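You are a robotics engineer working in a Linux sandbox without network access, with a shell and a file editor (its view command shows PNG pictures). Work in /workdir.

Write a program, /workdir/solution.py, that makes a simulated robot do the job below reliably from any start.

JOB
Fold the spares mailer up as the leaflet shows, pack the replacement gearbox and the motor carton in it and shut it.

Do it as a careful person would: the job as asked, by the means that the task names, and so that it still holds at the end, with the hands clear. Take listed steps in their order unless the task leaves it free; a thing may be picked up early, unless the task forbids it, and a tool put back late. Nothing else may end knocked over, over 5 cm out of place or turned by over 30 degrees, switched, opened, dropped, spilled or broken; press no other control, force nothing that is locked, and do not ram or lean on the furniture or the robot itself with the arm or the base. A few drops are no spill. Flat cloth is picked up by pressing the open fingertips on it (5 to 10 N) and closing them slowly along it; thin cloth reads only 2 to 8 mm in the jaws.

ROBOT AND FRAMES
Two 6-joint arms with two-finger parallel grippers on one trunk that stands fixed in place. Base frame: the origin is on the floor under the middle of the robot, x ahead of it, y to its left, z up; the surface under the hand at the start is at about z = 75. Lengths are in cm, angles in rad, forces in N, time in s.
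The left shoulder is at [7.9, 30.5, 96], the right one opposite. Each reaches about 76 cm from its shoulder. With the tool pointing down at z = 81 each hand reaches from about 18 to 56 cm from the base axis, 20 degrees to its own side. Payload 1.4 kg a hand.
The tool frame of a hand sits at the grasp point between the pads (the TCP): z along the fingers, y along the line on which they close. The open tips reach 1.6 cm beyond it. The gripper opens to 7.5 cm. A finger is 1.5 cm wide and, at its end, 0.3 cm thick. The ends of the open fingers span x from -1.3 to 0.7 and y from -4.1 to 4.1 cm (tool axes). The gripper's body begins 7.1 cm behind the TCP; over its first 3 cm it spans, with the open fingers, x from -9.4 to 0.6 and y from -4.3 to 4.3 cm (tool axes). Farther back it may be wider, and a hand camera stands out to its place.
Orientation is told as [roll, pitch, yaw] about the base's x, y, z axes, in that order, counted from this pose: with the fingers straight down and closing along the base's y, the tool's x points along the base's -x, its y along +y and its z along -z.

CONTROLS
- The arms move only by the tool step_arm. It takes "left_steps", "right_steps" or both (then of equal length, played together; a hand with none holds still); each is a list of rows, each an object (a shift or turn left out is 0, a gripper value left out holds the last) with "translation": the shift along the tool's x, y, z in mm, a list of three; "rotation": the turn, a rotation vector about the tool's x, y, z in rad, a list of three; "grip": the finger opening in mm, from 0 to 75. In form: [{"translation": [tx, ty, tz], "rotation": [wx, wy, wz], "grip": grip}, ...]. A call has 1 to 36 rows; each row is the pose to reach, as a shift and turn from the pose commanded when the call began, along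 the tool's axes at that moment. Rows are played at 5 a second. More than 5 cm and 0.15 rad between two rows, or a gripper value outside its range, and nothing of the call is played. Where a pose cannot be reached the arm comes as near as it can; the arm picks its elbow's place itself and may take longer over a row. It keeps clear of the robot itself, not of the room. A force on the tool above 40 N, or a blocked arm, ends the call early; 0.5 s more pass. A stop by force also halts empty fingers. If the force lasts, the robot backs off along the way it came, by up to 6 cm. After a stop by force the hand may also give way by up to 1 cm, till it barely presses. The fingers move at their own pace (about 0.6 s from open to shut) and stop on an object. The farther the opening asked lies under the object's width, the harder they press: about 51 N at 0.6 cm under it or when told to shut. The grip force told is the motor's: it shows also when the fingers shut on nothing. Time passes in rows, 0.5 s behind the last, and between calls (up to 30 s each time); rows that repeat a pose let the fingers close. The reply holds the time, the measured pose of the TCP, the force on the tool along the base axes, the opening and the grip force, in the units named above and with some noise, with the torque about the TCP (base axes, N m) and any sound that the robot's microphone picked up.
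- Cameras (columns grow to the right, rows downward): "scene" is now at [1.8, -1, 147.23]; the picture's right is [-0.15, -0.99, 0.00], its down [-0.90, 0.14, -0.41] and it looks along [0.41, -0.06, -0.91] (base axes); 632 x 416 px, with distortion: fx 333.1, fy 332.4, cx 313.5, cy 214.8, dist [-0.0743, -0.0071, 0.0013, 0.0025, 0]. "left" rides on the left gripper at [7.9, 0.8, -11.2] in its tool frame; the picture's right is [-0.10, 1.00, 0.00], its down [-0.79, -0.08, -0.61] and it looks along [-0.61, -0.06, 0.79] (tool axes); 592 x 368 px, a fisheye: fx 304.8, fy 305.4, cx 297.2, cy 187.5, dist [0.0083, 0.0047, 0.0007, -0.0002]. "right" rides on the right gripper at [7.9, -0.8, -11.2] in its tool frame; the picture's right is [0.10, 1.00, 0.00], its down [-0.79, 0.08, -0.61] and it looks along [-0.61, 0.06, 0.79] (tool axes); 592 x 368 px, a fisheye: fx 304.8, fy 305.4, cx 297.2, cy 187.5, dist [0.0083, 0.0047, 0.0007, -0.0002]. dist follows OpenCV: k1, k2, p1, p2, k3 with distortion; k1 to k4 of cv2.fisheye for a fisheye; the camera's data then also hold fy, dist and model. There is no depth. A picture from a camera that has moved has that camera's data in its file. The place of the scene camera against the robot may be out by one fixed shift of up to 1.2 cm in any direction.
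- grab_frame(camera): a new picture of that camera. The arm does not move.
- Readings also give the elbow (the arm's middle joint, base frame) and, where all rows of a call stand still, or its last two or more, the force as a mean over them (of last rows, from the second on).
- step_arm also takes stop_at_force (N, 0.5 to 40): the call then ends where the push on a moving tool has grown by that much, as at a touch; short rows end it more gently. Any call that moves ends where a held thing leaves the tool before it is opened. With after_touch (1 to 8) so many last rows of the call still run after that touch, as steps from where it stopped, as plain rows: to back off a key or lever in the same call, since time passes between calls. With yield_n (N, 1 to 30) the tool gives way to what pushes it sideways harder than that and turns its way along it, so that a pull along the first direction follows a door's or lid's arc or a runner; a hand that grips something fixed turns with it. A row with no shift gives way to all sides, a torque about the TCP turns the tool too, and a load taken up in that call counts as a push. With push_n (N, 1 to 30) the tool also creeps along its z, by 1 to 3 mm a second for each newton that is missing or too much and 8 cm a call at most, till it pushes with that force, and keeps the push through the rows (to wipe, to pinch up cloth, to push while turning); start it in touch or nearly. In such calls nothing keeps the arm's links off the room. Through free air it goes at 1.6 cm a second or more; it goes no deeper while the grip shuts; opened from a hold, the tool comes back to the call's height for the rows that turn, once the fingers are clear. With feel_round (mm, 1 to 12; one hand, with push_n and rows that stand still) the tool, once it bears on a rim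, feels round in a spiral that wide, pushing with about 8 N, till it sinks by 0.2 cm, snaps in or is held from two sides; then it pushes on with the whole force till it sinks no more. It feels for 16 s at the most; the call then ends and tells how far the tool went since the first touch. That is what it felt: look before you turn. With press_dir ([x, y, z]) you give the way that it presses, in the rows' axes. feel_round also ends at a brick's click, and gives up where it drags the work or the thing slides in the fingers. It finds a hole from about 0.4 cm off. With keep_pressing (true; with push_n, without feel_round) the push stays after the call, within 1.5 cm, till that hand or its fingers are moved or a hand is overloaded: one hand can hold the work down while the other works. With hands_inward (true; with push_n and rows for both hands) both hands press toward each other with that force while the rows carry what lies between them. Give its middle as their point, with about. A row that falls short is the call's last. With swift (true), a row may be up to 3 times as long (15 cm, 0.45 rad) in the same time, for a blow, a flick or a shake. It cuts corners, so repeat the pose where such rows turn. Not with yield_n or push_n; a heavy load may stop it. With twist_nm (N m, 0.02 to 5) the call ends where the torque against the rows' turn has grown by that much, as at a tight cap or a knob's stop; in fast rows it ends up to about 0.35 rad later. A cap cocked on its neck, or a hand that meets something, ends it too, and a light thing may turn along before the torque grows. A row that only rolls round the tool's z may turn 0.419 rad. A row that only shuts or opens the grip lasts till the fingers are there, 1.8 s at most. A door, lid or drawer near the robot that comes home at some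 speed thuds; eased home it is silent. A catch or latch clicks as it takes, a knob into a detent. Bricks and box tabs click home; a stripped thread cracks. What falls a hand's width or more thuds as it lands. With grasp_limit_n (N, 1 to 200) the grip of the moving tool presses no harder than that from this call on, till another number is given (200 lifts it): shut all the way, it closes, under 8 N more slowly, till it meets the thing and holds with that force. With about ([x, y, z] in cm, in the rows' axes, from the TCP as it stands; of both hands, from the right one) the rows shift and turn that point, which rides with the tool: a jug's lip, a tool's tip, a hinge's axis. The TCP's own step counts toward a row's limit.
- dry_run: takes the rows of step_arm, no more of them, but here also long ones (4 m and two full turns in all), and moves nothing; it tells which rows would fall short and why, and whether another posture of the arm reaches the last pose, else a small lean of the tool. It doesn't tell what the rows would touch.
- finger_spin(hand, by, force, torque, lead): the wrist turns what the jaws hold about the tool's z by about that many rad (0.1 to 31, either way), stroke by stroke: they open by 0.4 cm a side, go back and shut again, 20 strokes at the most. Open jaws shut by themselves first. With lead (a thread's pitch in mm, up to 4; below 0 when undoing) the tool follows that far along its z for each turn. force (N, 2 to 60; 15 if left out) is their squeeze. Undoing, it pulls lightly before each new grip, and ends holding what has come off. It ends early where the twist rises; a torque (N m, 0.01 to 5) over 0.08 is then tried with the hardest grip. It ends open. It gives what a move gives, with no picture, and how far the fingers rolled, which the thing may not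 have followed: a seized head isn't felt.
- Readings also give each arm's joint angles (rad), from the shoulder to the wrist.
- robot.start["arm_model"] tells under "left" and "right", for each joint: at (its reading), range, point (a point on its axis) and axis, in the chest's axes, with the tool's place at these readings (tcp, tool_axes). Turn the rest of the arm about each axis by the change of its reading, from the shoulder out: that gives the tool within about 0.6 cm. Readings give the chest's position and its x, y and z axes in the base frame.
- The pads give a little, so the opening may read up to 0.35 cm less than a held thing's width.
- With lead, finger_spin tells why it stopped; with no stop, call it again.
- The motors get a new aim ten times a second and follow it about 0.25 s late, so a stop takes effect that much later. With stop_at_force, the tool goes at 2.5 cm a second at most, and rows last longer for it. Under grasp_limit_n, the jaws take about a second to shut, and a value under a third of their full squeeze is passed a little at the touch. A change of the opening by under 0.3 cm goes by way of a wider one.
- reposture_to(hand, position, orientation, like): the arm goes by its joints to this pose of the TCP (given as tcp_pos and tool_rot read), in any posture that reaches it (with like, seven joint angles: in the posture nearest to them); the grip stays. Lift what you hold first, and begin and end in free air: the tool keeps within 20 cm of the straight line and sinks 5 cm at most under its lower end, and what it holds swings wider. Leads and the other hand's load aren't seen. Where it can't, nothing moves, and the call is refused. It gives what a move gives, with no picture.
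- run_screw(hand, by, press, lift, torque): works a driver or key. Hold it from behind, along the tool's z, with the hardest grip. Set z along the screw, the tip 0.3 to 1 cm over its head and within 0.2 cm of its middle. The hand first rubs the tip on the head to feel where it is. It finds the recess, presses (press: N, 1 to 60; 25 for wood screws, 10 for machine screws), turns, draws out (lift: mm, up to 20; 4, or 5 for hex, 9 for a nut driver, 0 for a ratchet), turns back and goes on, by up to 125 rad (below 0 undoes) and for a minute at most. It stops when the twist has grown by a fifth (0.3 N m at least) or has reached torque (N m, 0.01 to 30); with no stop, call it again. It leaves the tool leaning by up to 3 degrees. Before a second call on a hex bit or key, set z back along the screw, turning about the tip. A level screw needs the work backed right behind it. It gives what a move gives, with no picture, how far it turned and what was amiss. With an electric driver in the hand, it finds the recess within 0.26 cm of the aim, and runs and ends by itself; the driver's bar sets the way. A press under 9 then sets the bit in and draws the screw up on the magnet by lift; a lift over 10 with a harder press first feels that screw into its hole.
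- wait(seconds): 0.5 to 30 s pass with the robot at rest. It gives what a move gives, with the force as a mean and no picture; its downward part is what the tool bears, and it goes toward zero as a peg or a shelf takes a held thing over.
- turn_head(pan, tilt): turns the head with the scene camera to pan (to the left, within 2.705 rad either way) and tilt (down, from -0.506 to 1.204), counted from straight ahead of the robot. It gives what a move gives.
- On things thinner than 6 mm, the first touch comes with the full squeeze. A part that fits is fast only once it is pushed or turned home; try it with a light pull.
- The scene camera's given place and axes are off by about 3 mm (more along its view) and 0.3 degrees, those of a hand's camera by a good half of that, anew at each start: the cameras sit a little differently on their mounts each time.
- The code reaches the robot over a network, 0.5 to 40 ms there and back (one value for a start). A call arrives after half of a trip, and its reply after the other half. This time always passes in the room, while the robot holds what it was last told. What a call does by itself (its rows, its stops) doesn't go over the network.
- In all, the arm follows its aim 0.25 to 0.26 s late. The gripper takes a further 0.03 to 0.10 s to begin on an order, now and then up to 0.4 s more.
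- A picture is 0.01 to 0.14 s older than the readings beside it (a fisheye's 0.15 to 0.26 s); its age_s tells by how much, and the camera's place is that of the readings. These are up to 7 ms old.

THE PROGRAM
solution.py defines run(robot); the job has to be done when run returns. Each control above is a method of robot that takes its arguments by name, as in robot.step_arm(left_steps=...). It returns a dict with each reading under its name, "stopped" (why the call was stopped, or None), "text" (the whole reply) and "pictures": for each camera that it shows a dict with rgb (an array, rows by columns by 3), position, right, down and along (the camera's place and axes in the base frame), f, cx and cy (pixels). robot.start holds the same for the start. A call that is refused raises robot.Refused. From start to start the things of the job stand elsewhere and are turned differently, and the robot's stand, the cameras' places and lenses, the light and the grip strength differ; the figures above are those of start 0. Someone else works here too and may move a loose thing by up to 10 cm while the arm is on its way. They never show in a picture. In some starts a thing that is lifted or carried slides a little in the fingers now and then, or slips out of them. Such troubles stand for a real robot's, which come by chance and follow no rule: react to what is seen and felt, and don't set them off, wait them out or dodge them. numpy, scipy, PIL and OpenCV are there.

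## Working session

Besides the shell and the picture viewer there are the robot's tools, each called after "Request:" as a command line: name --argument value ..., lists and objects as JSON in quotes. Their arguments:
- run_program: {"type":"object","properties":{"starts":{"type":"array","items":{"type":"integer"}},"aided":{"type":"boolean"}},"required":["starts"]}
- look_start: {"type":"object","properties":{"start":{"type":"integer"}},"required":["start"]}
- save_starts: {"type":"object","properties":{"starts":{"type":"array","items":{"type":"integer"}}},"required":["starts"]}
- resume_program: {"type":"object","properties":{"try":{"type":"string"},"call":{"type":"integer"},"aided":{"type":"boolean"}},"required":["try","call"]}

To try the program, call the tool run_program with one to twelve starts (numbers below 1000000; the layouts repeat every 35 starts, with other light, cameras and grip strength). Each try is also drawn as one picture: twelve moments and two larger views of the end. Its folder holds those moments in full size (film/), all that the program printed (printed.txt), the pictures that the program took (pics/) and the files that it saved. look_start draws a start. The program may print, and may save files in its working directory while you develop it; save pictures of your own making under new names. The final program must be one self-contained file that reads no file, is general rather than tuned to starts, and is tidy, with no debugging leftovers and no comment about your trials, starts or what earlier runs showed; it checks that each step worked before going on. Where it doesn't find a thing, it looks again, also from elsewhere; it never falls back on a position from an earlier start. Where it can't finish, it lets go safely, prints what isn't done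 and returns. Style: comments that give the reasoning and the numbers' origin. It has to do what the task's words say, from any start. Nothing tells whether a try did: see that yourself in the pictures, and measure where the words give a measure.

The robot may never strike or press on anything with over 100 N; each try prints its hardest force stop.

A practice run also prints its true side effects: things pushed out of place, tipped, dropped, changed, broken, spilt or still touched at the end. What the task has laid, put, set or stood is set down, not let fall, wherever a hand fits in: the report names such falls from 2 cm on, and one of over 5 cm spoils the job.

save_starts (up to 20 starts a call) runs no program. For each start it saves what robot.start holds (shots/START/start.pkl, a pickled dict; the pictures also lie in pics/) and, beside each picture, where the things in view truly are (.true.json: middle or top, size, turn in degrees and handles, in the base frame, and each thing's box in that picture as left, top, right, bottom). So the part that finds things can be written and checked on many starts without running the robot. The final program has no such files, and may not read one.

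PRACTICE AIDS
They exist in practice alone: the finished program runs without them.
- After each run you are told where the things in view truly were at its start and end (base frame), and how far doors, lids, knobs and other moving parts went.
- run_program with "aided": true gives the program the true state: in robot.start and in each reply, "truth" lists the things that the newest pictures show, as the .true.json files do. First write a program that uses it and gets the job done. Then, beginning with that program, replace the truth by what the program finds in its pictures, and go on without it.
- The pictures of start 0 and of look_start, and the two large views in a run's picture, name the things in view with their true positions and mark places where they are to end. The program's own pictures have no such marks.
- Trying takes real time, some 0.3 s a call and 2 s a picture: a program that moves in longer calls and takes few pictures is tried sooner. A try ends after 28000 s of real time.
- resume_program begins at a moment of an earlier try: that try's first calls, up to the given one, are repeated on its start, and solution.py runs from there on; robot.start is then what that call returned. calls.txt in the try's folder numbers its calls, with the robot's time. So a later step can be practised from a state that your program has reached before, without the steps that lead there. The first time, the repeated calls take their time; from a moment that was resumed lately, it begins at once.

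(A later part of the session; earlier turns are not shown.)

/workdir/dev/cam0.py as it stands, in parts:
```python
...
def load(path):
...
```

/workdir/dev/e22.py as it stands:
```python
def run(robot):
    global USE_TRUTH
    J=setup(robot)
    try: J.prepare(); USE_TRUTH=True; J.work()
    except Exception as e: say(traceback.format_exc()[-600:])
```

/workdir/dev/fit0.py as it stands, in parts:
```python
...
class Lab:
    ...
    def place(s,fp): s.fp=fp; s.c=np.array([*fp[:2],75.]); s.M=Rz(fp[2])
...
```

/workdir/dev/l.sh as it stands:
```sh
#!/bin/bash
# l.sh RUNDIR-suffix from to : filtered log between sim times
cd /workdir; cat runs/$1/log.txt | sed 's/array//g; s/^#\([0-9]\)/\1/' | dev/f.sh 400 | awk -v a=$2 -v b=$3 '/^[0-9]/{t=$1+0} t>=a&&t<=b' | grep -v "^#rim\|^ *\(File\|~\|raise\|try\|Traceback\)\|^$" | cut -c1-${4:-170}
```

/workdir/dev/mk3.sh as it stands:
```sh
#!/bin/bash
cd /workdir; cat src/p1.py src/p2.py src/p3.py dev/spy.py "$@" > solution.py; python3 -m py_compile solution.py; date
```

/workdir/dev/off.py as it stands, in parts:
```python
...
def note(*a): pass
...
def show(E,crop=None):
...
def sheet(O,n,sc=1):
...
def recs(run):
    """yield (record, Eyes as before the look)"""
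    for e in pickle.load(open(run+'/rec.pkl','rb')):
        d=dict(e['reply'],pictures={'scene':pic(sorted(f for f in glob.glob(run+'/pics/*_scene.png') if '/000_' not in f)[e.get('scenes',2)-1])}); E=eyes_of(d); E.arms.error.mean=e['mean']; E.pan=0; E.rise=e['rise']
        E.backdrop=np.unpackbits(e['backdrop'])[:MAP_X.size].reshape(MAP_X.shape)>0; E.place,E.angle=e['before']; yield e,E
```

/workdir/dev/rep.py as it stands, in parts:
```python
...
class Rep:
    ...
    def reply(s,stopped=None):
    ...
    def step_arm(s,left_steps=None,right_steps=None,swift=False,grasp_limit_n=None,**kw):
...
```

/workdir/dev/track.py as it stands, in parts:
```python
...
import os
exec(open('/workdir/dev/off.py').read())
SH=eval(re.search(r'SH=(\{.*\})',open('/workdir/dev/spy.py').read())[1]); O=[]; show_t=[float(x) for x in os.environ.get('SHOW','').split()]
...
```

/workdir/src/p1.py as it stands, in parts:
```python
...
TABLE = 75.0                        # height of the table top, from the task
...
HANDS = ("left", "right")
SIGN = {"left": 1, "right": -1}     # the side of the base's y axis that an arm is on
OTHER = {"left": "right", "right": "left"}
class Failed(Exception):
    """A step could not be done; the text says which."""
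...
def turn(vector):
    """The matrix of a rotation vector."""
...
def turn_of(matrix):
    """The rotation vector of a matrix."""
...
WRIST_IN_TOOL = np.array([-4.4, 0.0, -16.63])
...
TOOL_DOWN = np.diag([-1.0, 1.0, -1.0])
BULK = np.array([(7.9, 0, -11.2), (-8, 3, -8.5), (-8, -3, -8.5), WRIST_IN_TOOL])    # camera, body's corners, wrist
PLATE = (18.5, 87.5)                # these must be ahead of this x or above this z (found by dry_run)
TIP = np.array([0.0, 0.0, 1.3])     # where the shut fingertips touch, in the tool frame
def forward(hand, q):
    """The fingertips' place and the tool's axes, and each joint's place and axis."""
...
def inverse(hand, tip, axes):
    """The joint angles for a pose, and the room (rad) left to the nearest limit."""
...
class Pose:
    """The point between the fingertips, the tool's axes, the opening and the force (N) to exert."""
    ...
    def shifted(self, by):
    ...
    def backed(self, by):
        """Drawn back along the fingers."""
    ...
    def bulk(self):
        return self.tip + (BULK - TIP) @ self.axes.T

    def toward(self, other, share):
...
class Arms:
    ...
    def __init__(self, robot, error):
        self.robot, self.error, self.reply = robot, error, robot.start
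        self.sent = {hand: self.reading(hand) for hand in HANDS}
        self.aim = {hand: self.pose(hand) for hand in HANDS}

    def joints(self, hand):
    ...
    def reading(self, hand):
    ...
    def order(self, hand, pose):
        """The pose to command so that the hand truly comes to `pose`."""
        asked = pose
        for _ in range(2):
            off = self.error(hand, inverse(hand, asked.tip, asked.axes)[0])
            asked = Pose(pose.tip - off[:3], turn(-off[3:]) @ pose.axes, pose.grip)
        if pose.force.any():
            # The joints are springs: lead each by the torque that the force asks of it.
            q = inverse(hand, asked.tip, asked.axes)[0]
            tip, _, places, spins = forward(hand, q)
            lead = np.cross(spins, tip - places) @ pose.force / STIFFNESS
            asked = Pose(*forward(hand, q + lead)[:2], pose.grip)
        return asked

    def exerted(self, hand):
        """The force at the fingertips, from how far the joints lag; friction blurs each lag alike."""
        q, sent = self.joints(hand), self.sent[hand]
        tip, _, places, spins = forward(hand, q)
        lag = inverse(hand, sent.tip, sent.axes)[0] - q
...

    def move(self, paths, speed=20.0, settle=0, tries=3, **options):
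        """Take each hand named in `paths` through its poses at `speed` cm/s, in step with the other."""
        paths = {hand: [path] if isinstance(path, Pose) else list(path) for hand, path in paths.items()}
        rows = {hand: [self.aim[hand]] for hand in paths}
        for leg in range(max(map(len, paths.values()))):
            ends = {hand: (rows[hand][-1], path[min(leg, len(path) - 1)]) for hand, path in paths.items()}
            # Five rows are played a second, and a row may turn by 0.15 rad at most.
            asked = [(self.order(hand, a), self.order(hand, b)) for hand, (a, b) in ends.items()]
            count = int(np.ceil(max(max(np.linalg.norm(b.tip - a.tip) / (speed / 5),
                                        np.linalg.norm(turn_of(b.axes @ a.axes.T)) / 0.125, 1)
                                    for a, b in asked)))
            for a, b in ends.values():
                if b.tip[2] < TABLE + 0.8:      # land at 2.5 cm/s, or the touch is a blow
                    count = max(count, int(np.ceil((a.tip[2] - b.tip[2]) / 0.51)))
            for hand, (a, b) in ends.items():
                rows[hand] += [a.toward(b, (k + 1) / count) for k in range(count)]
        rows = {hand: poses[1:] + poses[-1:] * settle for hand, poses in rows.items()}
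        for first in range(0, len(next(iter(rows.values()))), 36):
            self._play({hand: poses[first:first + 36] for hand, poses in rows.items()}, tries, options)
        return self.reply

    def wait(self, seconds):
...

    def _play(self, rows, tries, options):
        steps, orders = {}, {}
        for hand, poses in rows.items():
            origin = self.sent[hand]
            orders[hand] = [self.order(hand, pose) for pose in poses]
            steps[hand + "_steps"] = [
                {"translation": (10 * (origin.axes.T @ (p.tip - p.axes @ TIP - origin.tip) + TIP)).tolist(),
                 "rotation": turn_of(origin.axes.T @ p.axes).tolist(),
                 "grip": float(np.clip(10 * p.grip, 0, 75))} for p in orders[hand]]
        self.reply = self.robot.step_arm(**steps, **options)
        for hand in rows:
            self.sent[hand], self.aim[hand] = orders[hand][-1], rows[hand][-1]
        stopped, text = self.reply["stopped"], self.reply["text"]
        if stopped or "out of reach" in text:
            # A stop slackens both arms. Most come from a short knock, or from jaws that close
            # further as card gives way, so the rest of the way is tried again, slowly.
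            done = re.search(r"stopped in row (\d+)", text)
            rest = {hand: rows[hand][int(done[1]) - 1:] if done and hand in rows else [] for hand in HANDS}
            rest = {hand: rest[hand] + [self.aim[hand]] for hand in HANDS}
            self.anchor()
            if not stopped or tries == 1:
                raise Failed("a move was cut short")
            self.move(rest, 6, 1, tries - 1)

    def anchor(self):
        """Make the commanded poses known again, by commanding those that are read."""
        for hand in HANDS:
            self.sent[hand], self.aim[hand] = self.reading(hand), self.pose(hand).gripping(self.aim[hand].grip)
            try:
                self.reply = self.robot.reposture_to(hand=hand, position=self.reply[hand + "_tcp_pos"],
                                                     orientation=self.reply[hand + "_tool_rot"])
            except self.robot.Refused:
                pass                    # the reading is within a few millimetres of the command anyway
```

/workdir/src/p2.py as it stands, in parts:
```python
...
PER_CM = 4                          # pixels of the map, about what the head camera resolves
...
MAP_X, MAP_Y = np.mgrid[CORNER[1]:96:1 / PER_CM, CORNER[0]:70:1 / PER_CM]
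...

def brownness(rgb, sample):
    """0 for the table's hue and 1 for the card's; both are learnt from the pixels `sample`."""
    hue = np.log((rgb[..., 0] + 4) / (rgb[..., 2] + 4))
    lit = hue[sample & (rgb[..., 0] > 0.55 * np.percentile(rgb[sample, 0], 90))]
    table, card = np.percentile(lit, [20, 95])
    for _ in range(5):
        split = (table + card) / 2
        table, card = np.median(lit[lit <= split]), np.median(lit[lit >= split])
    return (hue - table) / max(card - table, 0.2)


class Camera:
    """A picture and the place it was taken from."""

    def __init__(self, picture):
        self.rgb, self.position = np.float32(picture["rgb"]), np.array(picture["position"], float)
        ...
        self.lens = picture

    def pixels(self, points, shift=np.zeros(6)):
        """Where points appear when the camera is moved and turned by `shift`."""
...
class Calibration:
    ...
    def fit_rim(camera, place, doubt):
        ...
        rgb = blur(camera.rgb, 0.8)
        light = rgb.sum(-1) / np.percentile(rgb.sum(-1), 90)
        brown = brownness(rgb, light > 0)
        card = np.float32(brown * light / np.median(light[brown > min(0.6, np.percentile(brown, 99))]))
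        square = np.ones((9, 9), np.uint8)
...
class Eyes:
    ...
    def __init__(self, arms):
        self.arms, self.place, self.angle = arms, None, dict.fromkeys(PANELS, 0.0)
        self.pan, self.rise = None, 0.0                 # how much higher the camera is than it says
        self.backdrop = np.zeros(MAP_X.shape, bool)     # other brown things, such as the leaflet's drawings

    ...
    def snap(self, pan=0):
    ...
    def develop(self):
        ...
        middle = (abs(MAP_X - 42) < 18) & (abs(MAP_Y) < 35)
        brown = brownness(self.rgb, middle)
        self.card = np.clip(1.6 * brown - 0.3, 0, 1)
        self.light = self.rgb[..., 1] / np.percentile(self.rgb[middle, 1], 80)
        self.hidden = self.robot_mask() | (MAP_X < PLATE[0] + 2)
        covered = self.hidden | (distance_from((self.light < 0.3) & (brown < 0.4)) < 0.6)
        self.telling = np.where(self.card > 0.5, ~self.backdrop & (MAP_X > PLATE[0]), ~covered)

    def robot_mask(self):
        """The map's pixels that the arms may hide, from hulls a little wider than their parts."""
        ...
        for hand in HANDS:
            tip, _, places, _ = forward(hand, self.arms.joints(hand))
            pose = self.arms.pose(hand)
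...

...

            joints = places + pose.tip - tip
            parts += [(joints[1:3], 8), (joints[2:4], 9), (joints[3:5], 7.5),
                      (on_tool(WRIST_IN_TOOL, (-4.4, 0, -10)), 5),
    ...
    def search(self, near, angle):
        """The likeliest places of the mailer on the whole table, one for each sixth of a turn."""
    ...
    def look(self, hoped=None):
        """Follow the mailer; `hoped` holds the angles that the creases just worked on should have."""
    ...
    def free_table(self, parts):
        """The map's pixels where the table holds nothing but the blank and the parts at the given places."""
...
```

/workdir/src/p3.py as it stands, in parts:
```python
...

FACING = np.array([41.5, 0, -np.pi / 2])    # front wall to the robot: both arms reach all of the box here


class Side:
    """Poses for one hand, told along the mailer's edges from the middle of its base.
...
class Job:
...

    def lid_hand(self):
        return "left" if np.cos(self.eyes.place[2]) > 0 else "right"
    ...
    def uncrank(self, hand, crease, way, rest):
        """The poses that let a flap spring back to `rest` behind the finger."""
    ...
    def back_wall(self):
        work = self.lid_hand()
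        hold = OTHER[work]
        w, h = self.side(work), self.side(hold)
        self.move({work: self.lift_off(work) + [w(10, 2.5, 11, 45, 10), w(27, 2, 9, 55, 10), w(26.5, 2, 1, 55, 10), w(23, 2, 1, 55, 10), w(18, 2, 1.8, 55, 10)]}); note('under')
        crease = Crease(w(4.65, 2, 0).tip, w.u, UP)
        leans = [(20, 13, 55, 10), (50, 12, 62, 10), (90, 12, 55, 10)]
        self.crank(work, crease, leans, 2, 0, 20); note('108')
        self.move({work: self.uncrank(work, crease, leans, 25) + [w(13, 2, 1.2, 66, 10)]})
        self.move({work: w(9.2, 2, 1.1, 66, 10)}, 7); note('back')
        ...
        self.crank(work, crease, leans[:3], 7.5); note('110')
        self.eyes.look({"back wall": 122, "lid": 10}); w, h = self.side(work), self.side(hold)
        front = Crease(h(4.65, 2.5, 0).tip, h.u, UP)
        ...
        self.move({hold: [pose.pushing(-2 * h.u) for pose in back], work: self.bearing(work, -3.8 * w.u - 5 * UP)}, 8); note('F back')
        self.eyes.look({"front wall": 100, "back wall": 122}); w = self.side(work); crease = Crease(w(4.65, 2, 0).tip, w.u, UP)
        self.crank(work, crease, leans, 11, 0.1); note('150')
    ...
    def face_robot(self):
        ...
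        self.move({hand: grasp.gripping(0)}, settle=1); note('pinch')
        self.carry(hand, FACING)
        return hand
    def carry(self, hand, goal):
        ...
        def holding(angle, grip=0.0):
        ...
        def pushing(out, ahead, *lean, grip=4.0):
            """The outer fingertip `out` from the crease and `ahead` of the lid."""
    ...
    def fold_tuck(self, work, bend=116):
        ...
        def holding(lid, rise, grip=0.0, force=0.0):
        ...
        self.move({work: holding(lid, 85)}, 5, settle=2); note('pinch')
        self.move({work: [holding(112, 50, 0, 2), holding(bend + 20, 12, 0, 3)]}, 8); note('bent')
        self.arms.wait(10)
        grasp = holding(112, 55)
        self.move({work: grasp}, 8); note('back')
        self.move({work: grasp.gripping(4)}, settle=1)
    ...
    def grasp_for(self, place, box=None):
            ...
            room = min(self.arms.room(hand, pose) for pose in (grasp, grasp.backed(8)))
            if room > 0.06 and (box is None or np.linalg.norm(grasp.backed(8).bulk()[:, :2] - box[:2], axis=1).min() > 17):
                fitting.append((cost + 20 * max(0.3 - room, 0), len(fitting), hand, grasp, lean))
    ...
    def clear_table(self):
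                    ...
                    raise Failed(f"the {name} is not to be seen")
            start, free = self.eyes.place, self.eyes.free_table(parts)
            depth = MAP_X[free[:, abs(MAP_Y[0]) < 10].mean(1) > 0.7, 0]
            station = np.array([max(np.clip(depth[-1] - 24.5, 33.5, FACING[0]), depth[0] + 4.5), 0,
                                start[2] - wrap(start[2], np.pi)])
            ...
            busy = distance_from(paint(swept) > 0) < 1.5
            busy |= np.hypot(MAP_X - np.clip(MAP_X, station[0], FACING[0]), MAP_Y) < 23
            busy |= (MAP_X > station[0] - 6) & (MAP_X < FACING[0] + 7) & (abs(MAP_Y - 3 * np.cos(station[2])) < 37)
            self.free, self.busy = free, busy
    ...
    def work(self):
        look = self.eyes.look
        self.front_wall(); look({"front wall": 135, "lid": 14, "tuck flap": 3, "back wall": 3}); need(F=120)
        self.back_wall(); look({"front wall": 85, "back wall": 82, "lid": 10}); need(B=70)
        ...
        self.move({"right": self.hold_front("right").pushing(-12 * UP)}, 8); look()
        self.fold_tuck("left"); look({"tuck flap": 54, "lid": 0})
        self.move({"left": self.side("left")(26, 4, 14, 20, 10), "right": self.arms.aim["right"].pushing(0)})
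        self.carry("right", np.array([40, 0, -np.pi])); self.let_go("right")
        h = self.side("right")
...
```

View /workdir/tmp/m.png

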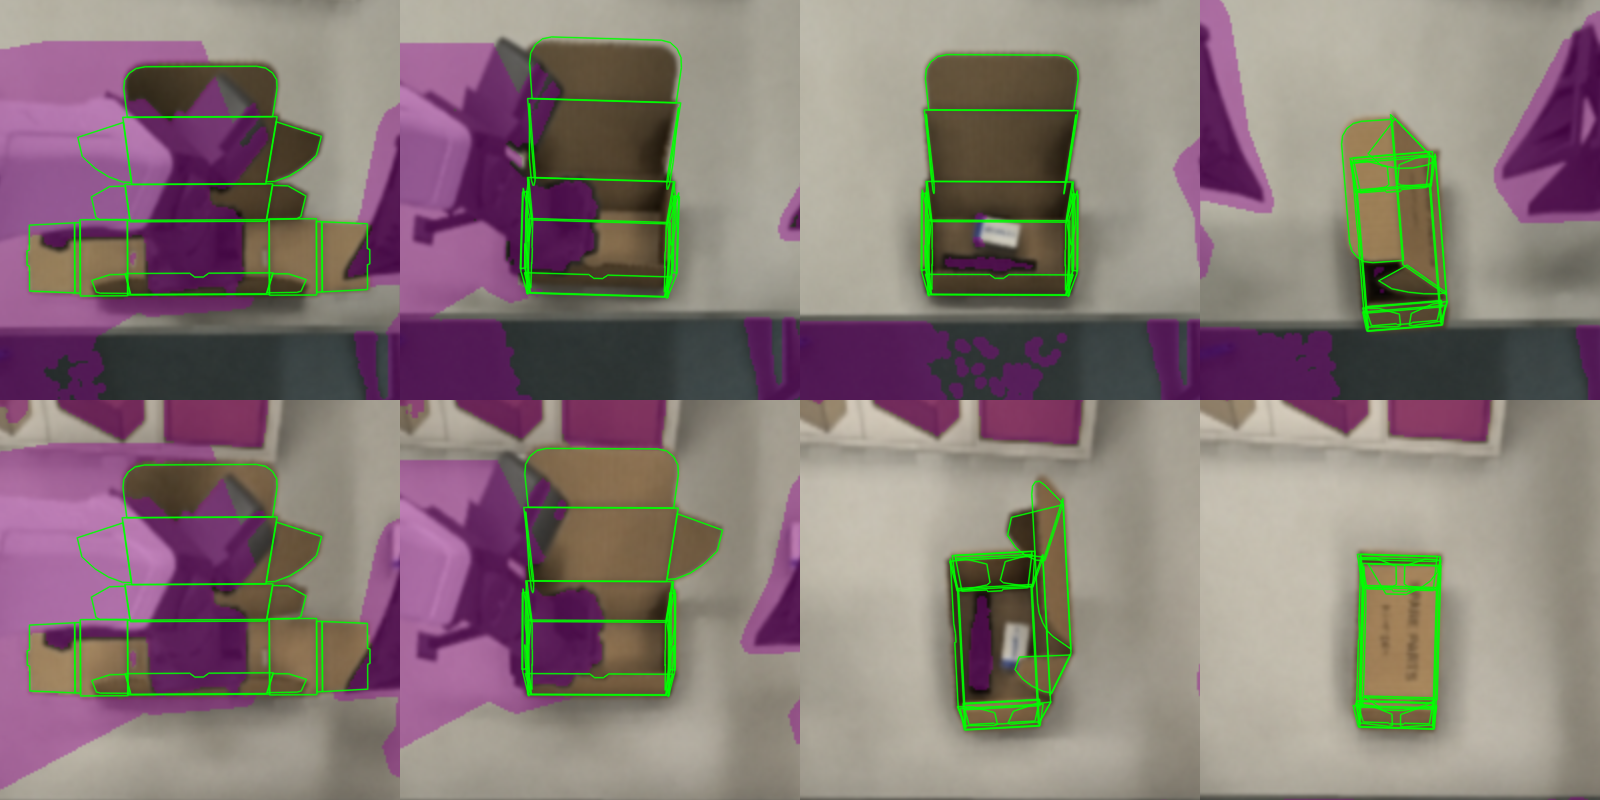

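```bash
cd /workdir; python3 - <<'E'
p=open('src/p2.py').read()
a,b=p.index('def brownness('),p.index('class Camera:')
p=p[:a]+'''def hue_of(rgb):
    return np.log((rgb[..., 0] + 4) / (rgb[..., 2] + 4))


def two_hues(pixels):
    """The hues of the grey table and of the brown card, from pixels that show both."""
    lit = hue_of(pixels[pixels[..., 0] > 0.55 * np.percentile(pixels[..., 0], 90)])
    table, card = np.percentile(lit, [20, 95])
    for _ in range(5):
        split = (table + card) / 2
        table, card = np.median(lit[lit <= split]), np.median(lit[lit >= split])
    return table, max(card, table + 0.2)


'''+p[b:]
p=p.replace('''        brown = brownness(rgb, light > 0)
''','''        hues = two_hues(rgb)
        brown = (hue_of(rgb) - hues[0]) / (hues[1] - hues[0])
''')
p=p.replace('''        brown = brownness(self.rgb, middle)
''','''        table, card = two_hues(self.rgb[middle])
        self.contrast = self.contrast or card - table       # learnt once, while the blank is flat and well lit
        brown = (hue_of(self.rgb) - table) / self.contrast
''')
p=p.replace('''        self.telling = np.where(self.card > 0.5, ~self.backdrop & (MAP_X > PLATE[0]), ~covered)''','''        _, patch, sizes, _ = cv2.connectedComponentsWithStats(np.uint8(~covered & (self.card < 0.5)))
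        covered |= sizes[patch, cv2.CC_STAT_AREA] < 25 * PER_CM ** 2         # such as the carton in the box
        self.telling = np.where(self.card > 0.5, ~self.backdrop & (MAP_X > PLATE[0]), ~covered)''')
p=p.replace("        self.pan, self.rise = None, 0.0                 #","        self.pan = self.contrast = None\n        self.rise = 0.0                                 #")
p=p.replace("tip, _, places, _ = forward(hand, self.arms.joints(hand))","tip, _, places, spins = forward(hand, self.arms.joints(hand))")
p=p.replace("parts += [(joints[1:3], 8), (joints[2:4], 9), (joints[3:5], 7.5),","parts += [(joints[1:3], 8), (joints[2:4], 7), (joints[3:5], 5.5), ([joints[4] + 7 * SIGN[hand] * spins[4]], 6),")
open('src/p2.py','w').write(p)

p=open('src/p1.py').read()
a,b=p.index('BULK = '),p.index('TIP = ')
p=p[:a]+'''PLATE = (18.3, 88.2)                # the hand's bulk must be ahead of this x or above this z (by dry_run)
'''+p[b:]
p=p.replace('''        return self.tip + (BULK - TIP) @ self.axes.T
''','''        """The middles of the hand's bulky parts: camera, wrist, the body's corners and the fingers' roots."""
        pairs = [(-7.8, 3, -8.5), (-1, 3, -8.5), (-6, self.grip / 2 + 1, -5.5), (-1, self.grip / 2 + 0.7, -4.5)]
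        points = [(8.5, 0, -12), WRIST_IN_TOOL] + [(x, s * y, z) for x, y, z in pairs for s in (1, -1)]
        return self.tip + (points - TIP) @ self.axes.T
''')
p=p.replace('''            asked = Pose(*forward(hand, q + lead)[:2], pose.grip)
        return asked
''','''            asked = Pose(*forward(hand, q + lead)[:2], pose.grip)
        for _ in range(20):             # tip the hand forward until its camera is off the robot's plate
            if np.any(asked.bulk()[0, ::2] > PLATE):
                break
            asked.axes = turn([0, 0.02, 0]) @ asked.axes
        return asked
''')
p=p.replace("0.125, 1)","0.12, 1)")
a,b=p.index('    def _play(self'),p.index('    def anchor(self)')
p=p[:a]+'''    def steps(self, hand, orders):
        """The rows of step_arm for poses to command."""
        origin = self.sent[hand]
        return [{"translation": (10 * (origin.axes.T @ (p.tip - p.axes @ TIP - origin.tip) + TIP)).tolist(),
                 "rotation": turn_of(origin.axes.T @ p.axes).tolist(),
                 "grip": float(np.clip(10 * p.grip, 0, 75))} for p in orders]

    def reaches(self, hand, poses):
        steps = self.steps(hand, [self.order(hand, pose) for pose in poses])
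        return "fall short" not in self.robot.dry_run(**{hand + "_steps": steps})["text"]

    def _play(self, rows, tries):
        orders = {hand: [self.sent[hand]] for hand in rows}
        for hand, poses in rows.items():
            for pose in poses:
                last, asked = orders[hand][-1], self.order(hand, pose)
                angle = np.linalg.norm(turn_of(asked.axes @ last.axes.T))
                asked.axes = last.toward(asked, 0.148 / max(angle, 0.148)).axes
                orders[hand].append(asked)
        self.reply = self.robot.step_arm(**{hand + "_steps": self.steps(hand, orders[hand][1:]) for hand in rows})
        for hand in rows:
            self.sent[hand], self.aim[hand] = orders[hand][-1], rows[hand][-1]
        stopped, text = self.reply["stopped"], self.reply["text"]
        self.clicks += "click" in text
        if stopped or "out of reach" in text:
            # A stop slackens both arms. Most come from a short knock, or from jaws that close
            # further as card gives way, so the rest of the way is tried again, slowly.
            done = re.search(r"row (\\d+)", text)
            rest = {hand: rows[hand][int(done[1]) - bool(stopped):] if done and hand in rows else [] for hand in HANDS}
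            rest = {hand: rest[hand] + [self.aim[hand]] for hand in HANDS}
            self.anchor()
            if tries > 1:
                self.move(rest, 6, 1, tries - 1)
            elif stopped or max(map(float, re.findall(r"short by ([\\d.]+) cm", text)), default=0) > 1.5:
                raise Failed("a move was cut short")

'''+p[b:]
p=p.replace("def move(self, paths, speed=20.0, settle=0, tries=3, **options):","def move(self, paths, speed=20.0, settle=0, tries=3):").replace("}, tries, options)\n        return self.reply\n","}, tries)\n")
p=p.replace('''        self.sent = {hand: self.reading(hand) for hand in HANDS}
''','''        self.clicks = 0                 # how many have been heard
        self.sent = {hand: self.reading(hand) for hand in HANDS}
''')
open('src/p1.py','w').write(p)

p=open('src/p3.py').read()
p=p.replace("leans = [(20, 13, 55, 10), (50, 12, 62, 10), (90, 12, 55, 10)]","leans = [(20, 13.5, 55, 10), (50, 13, 62, 10), (90, 12.5, 55, 10)]")
p=p.replace("self.move({work: self.uncrank(work, crease, leans, 25) + [w(13, 2, 1.2, 66, 10)]})","self.move({work: [w(9.5, 2, 12.5, 58, 10), w(15, 2, 11, 62, 10), w(19.5, 2, 7, 64, 10), w(19, 2, 1.8, 66, 10), w(12, 2, 1.2, 66, 10)]})")
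p=p.replace('''            if room > 0.06 and (box is None or np.linalg.norm(grasp.backed(8).bulk()[:, :2] - box[:2], axis=1).min() > 17):''','''            clear = box is None or np.linalg.norm(grasp.backed(8).bulk()[:, :2] - box[:2], axis=1).min() > 16
            if room > 0.06 and clear and (place[0] > 35 or self.arms.reaches(hand, [grasp.backed(8), grasp.shifted([-0.5, 0, 0])])):''')
p=p.replace("np.clip(depth[-1] - 24.5, 33.5, FACING[0])","np.clip(depth[-1] - 24.5, far - 7.5, far)").replace("np.clip(MAP_X, station[0], FACING[0])","np.clip(MAP_X, station[0], far)").replace("MAP_X < FACING[0] + 7","MAP_X < far + 7")
p=p.replace("start, free = self.eyes.place, self.eyes.free_table(parts)","start, free, far = self.eyes.place, self.eyes.free_table(parts), self.middle()[0]")
p=p.replace("self.carry(hand, FACING)","self.carry(hand, [*self.middle(), -np.pi / 2])").replace('''self.carry("right", np.array([40, 0, -np.pi]))''','''self.carry("right", [*(self.middle() - [1.5, 0]), np.pi])''')
p=p.replace('''FACING = np.array([41.5, 0, -np.pi / 2])    # front wall to the robot: both arms reach all of the box here


''','')
p=p.replace('''    def lid_hand(self):''','''    def middle(self):
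        """The place on the table where both arms reach all round the box, 41.5 cm ahead by their readings."""
        return [41.5, 0] + sum(self.arms.error(hand, inverse(hand, [38, 0, TABLE + 3], TOOL_DOWN)[0]) for hand in HANDS)[:2] / 2

    def lid_hand(self):''')
open('src/p3.py','w').write(p)
E
python3 dev/track.py 051_start3 051_start30 051_start10; dev/l.sh 051_start3 483 580 140
```

```text
051_start3 139:c2 F135(142) lfe0(-14) rfe0(-14); 158:c2 F135(144) B124(131) LID11(1); 161:c1 F135(109); 190:c2 rbe0(-12); 199:c2; 208:c1; 251:c3; 282:c4; 308:c2 lw95(159); 317:c1; 359:c1; 392:c1; 400:c1; 425:c73 [-1.2 -0.4  0.3] B74(80) rw93(167); 434:c5; 457:c2; 477:c1; 484:c1; 510:c1 T54(44); 516:c15 [0.1 0.3 3.3]; 521:c5 T51(44); 533:c3 [0.1 0.5 1.5] B86(91) LID37(32); 577:c1
051_start30 111:c2 F135(142) lfe0(-14) rfe0(-14); 129:c2 B123(130) LID12(1); 132:c1 F135(101); 169:c5 rbe0(-22); 179:c3; 187:c3; 231:c5; 266:c7; 292:c3 lw92(154); 301:c2; 344:c1; 375:c1; 383:c1; 408:c1 rw96(160); 416:c1; 438:c1; 458:c1; 464:c1; 490:c1 T52(44); 496:c22 [-0.2  0.4  3.3]; 502:c5 T50(44); 513:c1; 557:c5
051_start10 103:c3 F135(142) lfe0(-15) rfe0(-15); 122:c2 LID11(4); 125:c2 F135(108); 162:c3 lbe0(-13); 172:c2; 181:c2; 221:c5; 256:c7; 282:c3 rw92(154); 292:c1
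483.9 look 279 cost 5 at [40.5 -1.3] -94 err [-0.9  0.1] 0.4
488.4 round: L 3.8 -7.8 17.7 F -1 0 -1 w5.50 R 4. 4.6 3.8 F -1 0 -13 w0.25 | 
489.5 pinch: L 3.8 -6.5 16.8 F 1 0 1 w0.21 | LID=5 T=8
492.3 bent: L 3.1 -9.5 15. F -2 -7 -4 w0.21 R 4.4 2.6 3.9 F -1 2 -11 w0.25 | M 44.1 -2.4 -97 F=83 LID=-3 T=95
504.7 back: L 3.3 -7.8 16.5 F 1 2 1 w0.21 | LID=10 T=37 rt=81
510.2 off: L 20. -2.8 16.1 F 0 0 0 | LID=2 T=44
   @ replacement gearbox [41.7, -0.7, 76.3] 79.0 0
   @ motor carton [45.8, -2.0, 76.3] -107.0 0
510.2 look 287 cost 2 at [43.1 -2.1] -96 err [-0.9  0.1] 0.6 F:83 T:44
515.6 turned: L 25.9 3.9 14. F 0 0 0 R -7.7 6.8 4.2 F -1 0 -2 w0.25 | M 42.1 1.3 -176 tilt1
   @ replacement gearbox [43.1, 3.7, 76.6] -2.0 1
   @ motor carton [42.5, -0.5, 76.5] 172.0 1
515.6 look 290 cost 11 at [41.3  1.3] -176 err [-0.6 -0. ] 0.9
521.2 look 295 cost 18 at [41.3  1.3] -177 err [-0.6 -0.1] -0.1
525.6 astride: L 5.3 0.2 3.2 F -4 -1 -2 R 6.3 -0.1 15.5 F -3 -1 0 w4.99 | F=85 LID=4
529.6 down: L 12. 0.2 2.8 F 0 0 0 R -3.2 0.1 9.6 F -1 0 -4 w5.06 | B=91 LID=64 T=56
532.8 off: L 14.2 0. 13.9 F 0 0 0 R 12.1 -0.2 12.2 F -1 0 0 w6.95 | LID=32
532.8 look 300 cost 4 at [41.3  1.4] -177 err [-0.6  0.6] 2.0 B:91 LID:32 T:56
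536.6 touch: L 5.2 0.1 11.6 F -1 0 -2 R 3.7 -0.1 7.1 F -3 -1 -1 w6.95 | LID=44 T=66
537.7 bend: L 4.9 0.2 9.9 F -3 0 -3 | LID=48 T=86
538.7 bend: L 3.9 0.2 9.2 F -5 0 -3 R 3.5 -0.1 7.2 F -5 0 -1 w6.97 | T=104
539.6 bend: L 3.1 0.2 9.2 F -7 0 -3 | LID=46 T=116
540.6 bend: L 3.4 0.2 8.2 F -8 -1 -4 R 3.1 -0.1 7.1 F -6 -1 -2 w6.97 | LID=54
541.7 bend: L 3.8 0.3 6.3 F -4 0 -2 R 2.4 -0. 6.3 F -4 0 -3 w6.95 | LID=64
544.3 free: L 11. -0.1 8.7 F 1 0 1 R 2.2 -0. 5.7 F 0 0 -3 w6.97 | F=83 LID=75 T=98
547.3 shut: L 7.6 -0.2 3.8 F 0 0 0 R 2.5 0.1 5. F -2 0 -12 w6.97 | LID=92 T=88
550.0 squeeze: L 4.9 0.1 4.1 F -8 0 -1 R 1.4 -0. 5.1 F -7 0 -10 w6.97 | F=89
573.5 off: L 10. 0.2 5.7 F 1 0 1 R 2.4 0.2 10.4 F 1 0 2 w6.95 | 
576.7 look 314 cost 1 at [41.2  1.3] -176 err [-0.6 -0.1] 0.3 F:89 LID:92 T:88
```

```bash
cd /workdir; cat > tmp/a.py <<'E'
exec(open('dev/off.py').read())
O=[]
for run,ts in (('051_start3',(425.4,532.8)),('051_start30',(496.2,))):
  for e,E in recs('runs/'+run):
    if min(abs(e['reply']['t']-t) for t in ts)<.5:
        E.look(*e['args'][0]); print(E.contrast,two_hues(E.rgb[(abs(MAP_X - 42) < 18) & (abs(MAP_Y) < 35)])); E.rgb=np.repeat(E.card[...,None],3,2)*200; O.append(show(E,170))
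sheet(O,3)
E
python3 tmp/a.py
```

```text
0.2 (np.float32(0.023470614), np.float32(0.22347061))
0.45560288 (np.float32(0.10515572), np.float32(0.5607586))
0.20000002 (np.float32(0.051797785), np.float32(0.2517978))
```

View /workdir/tmp/m.png

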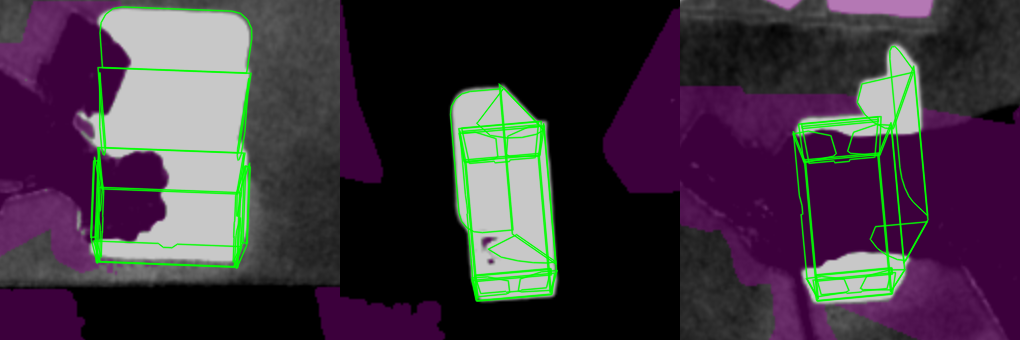

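```bash
cd /workdir; python3 - <<'E'
p=open('src/p2.py').read()
p=p.replace('''        table, card = two_hues(self.rgb[middle])
        self.contrast = self.contrast or card - table       # learnt once, while the blank is flat and well lit
        brown = (hue_of(self.rgb) - table) / self.contrast
        self.card = np.clip(1.6 * brown - 0.3, 0, 1)
        self.light = self.rgb[..., 1] / np.percentile(self.rgb[middle, 1], 80)
''','''        self.light = self.rgb[..., 1] / np.percentile(self.rgb[middle, 1], 80)
        hue, (table, card) = hue_of(self.rgb), two_hues(self.rgb[middle])
        self.contrast = self.contrast or card - table       # learnt once, while the blank is flat and well lit
        brown = (hue - np.median(hue[middle & (self.light > 0.6) & (hue < table + self.contrast / 2)])) / self.contrast
        self.card = np.clip(1.6 * brown - 0.3, 0, 1)
''')
open('src/p2.py','w').write(p)
p=open('dev/off.py').read()
p=p.replace("    for e in pickle.load(open(run+'/rec.pkl','rb')):","    con=None\n    for e in pickle.load(open(run+'/rec.pkl','rb')):").replace("E.place,E.angle=e['before']; yield e,E","E.place,E.angle=e['before']\n        if con is None: E.snap(); con=E.contrast\n        E.contrast=con; yield e,E")
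open('dev/off.py','w').write(p)
p=open('src/p3.py').read()
p=p.replace('''        self.move({work: [holding(112, 50, 0, 2), holding(bend + 20, 12, 0, 3)]}, 8); note('bent')''','''        hold = OTHER[work]
        held = self.arms.aim[hold]
        self.move({work: [holding(112, 50, 0, 2), holding(bend + 20, 12, 0, 3)],
                   hold: [held.pushing(held.force + pull * w.v) for pull in (1.5, 3.5)]}, 8); note('bent')''')
p=p.replace("self.move({work: grasp}, 8); note('back')","self.move({work: grasp, hold: held}, 8); note('back')")
p=p.replace('''{"tuck flap": 54, "lid": 0}''','''{"tuck flap": 50, "lid": 0}''').replace('''{"front wall": 135,''','''{"front wall": 142,''').replace('''{"back wall": 122, "lid": 10}''','''{"back wall": 130, "lid": 3}''').replace('''{"front wall": 100, "back wall": 122}''','''{"front wall": 105, "back wall": 130}''')
open('src/p3.py','w').write(p)
E
python3 dev/track.py 051_start3 051_start30 | sed -E 's/ [0-9]+:c[0-9];//g'; sed -i 's/USE_TRUTH=True; //' dev/e22.py; dev/mk3.sh dev/e22.py; cp -r src tmp/src_v6
```

```text
051_start3 139:c2 F135(142) lfe0(-14) rfe0(-14); 158:c1 F135(144) B125(131) LID10(1); 161:c1 F135(109); 190:c2 rbe0(-12); 308:c2 lw94(159); 425:c1 rw93(167); 510:c1 T54(44); 516:c2 T51(44); 533:c3 [0.1 0.6 1.4] B85(91) LID38(32); 577:c1
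051_start30 111:c2 F135(142) lfe0(-14) rfe0(-14); 129:c1 B124(130) LID11(1); 132:c1 F135(101); 169:c4 rbe0(-22); 292:c3 lw93(154); 408:c1 rw96(160); 490:c1 T54(44); 496:c2 T52(44); 557:c4
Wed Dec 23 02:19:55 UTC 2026
```

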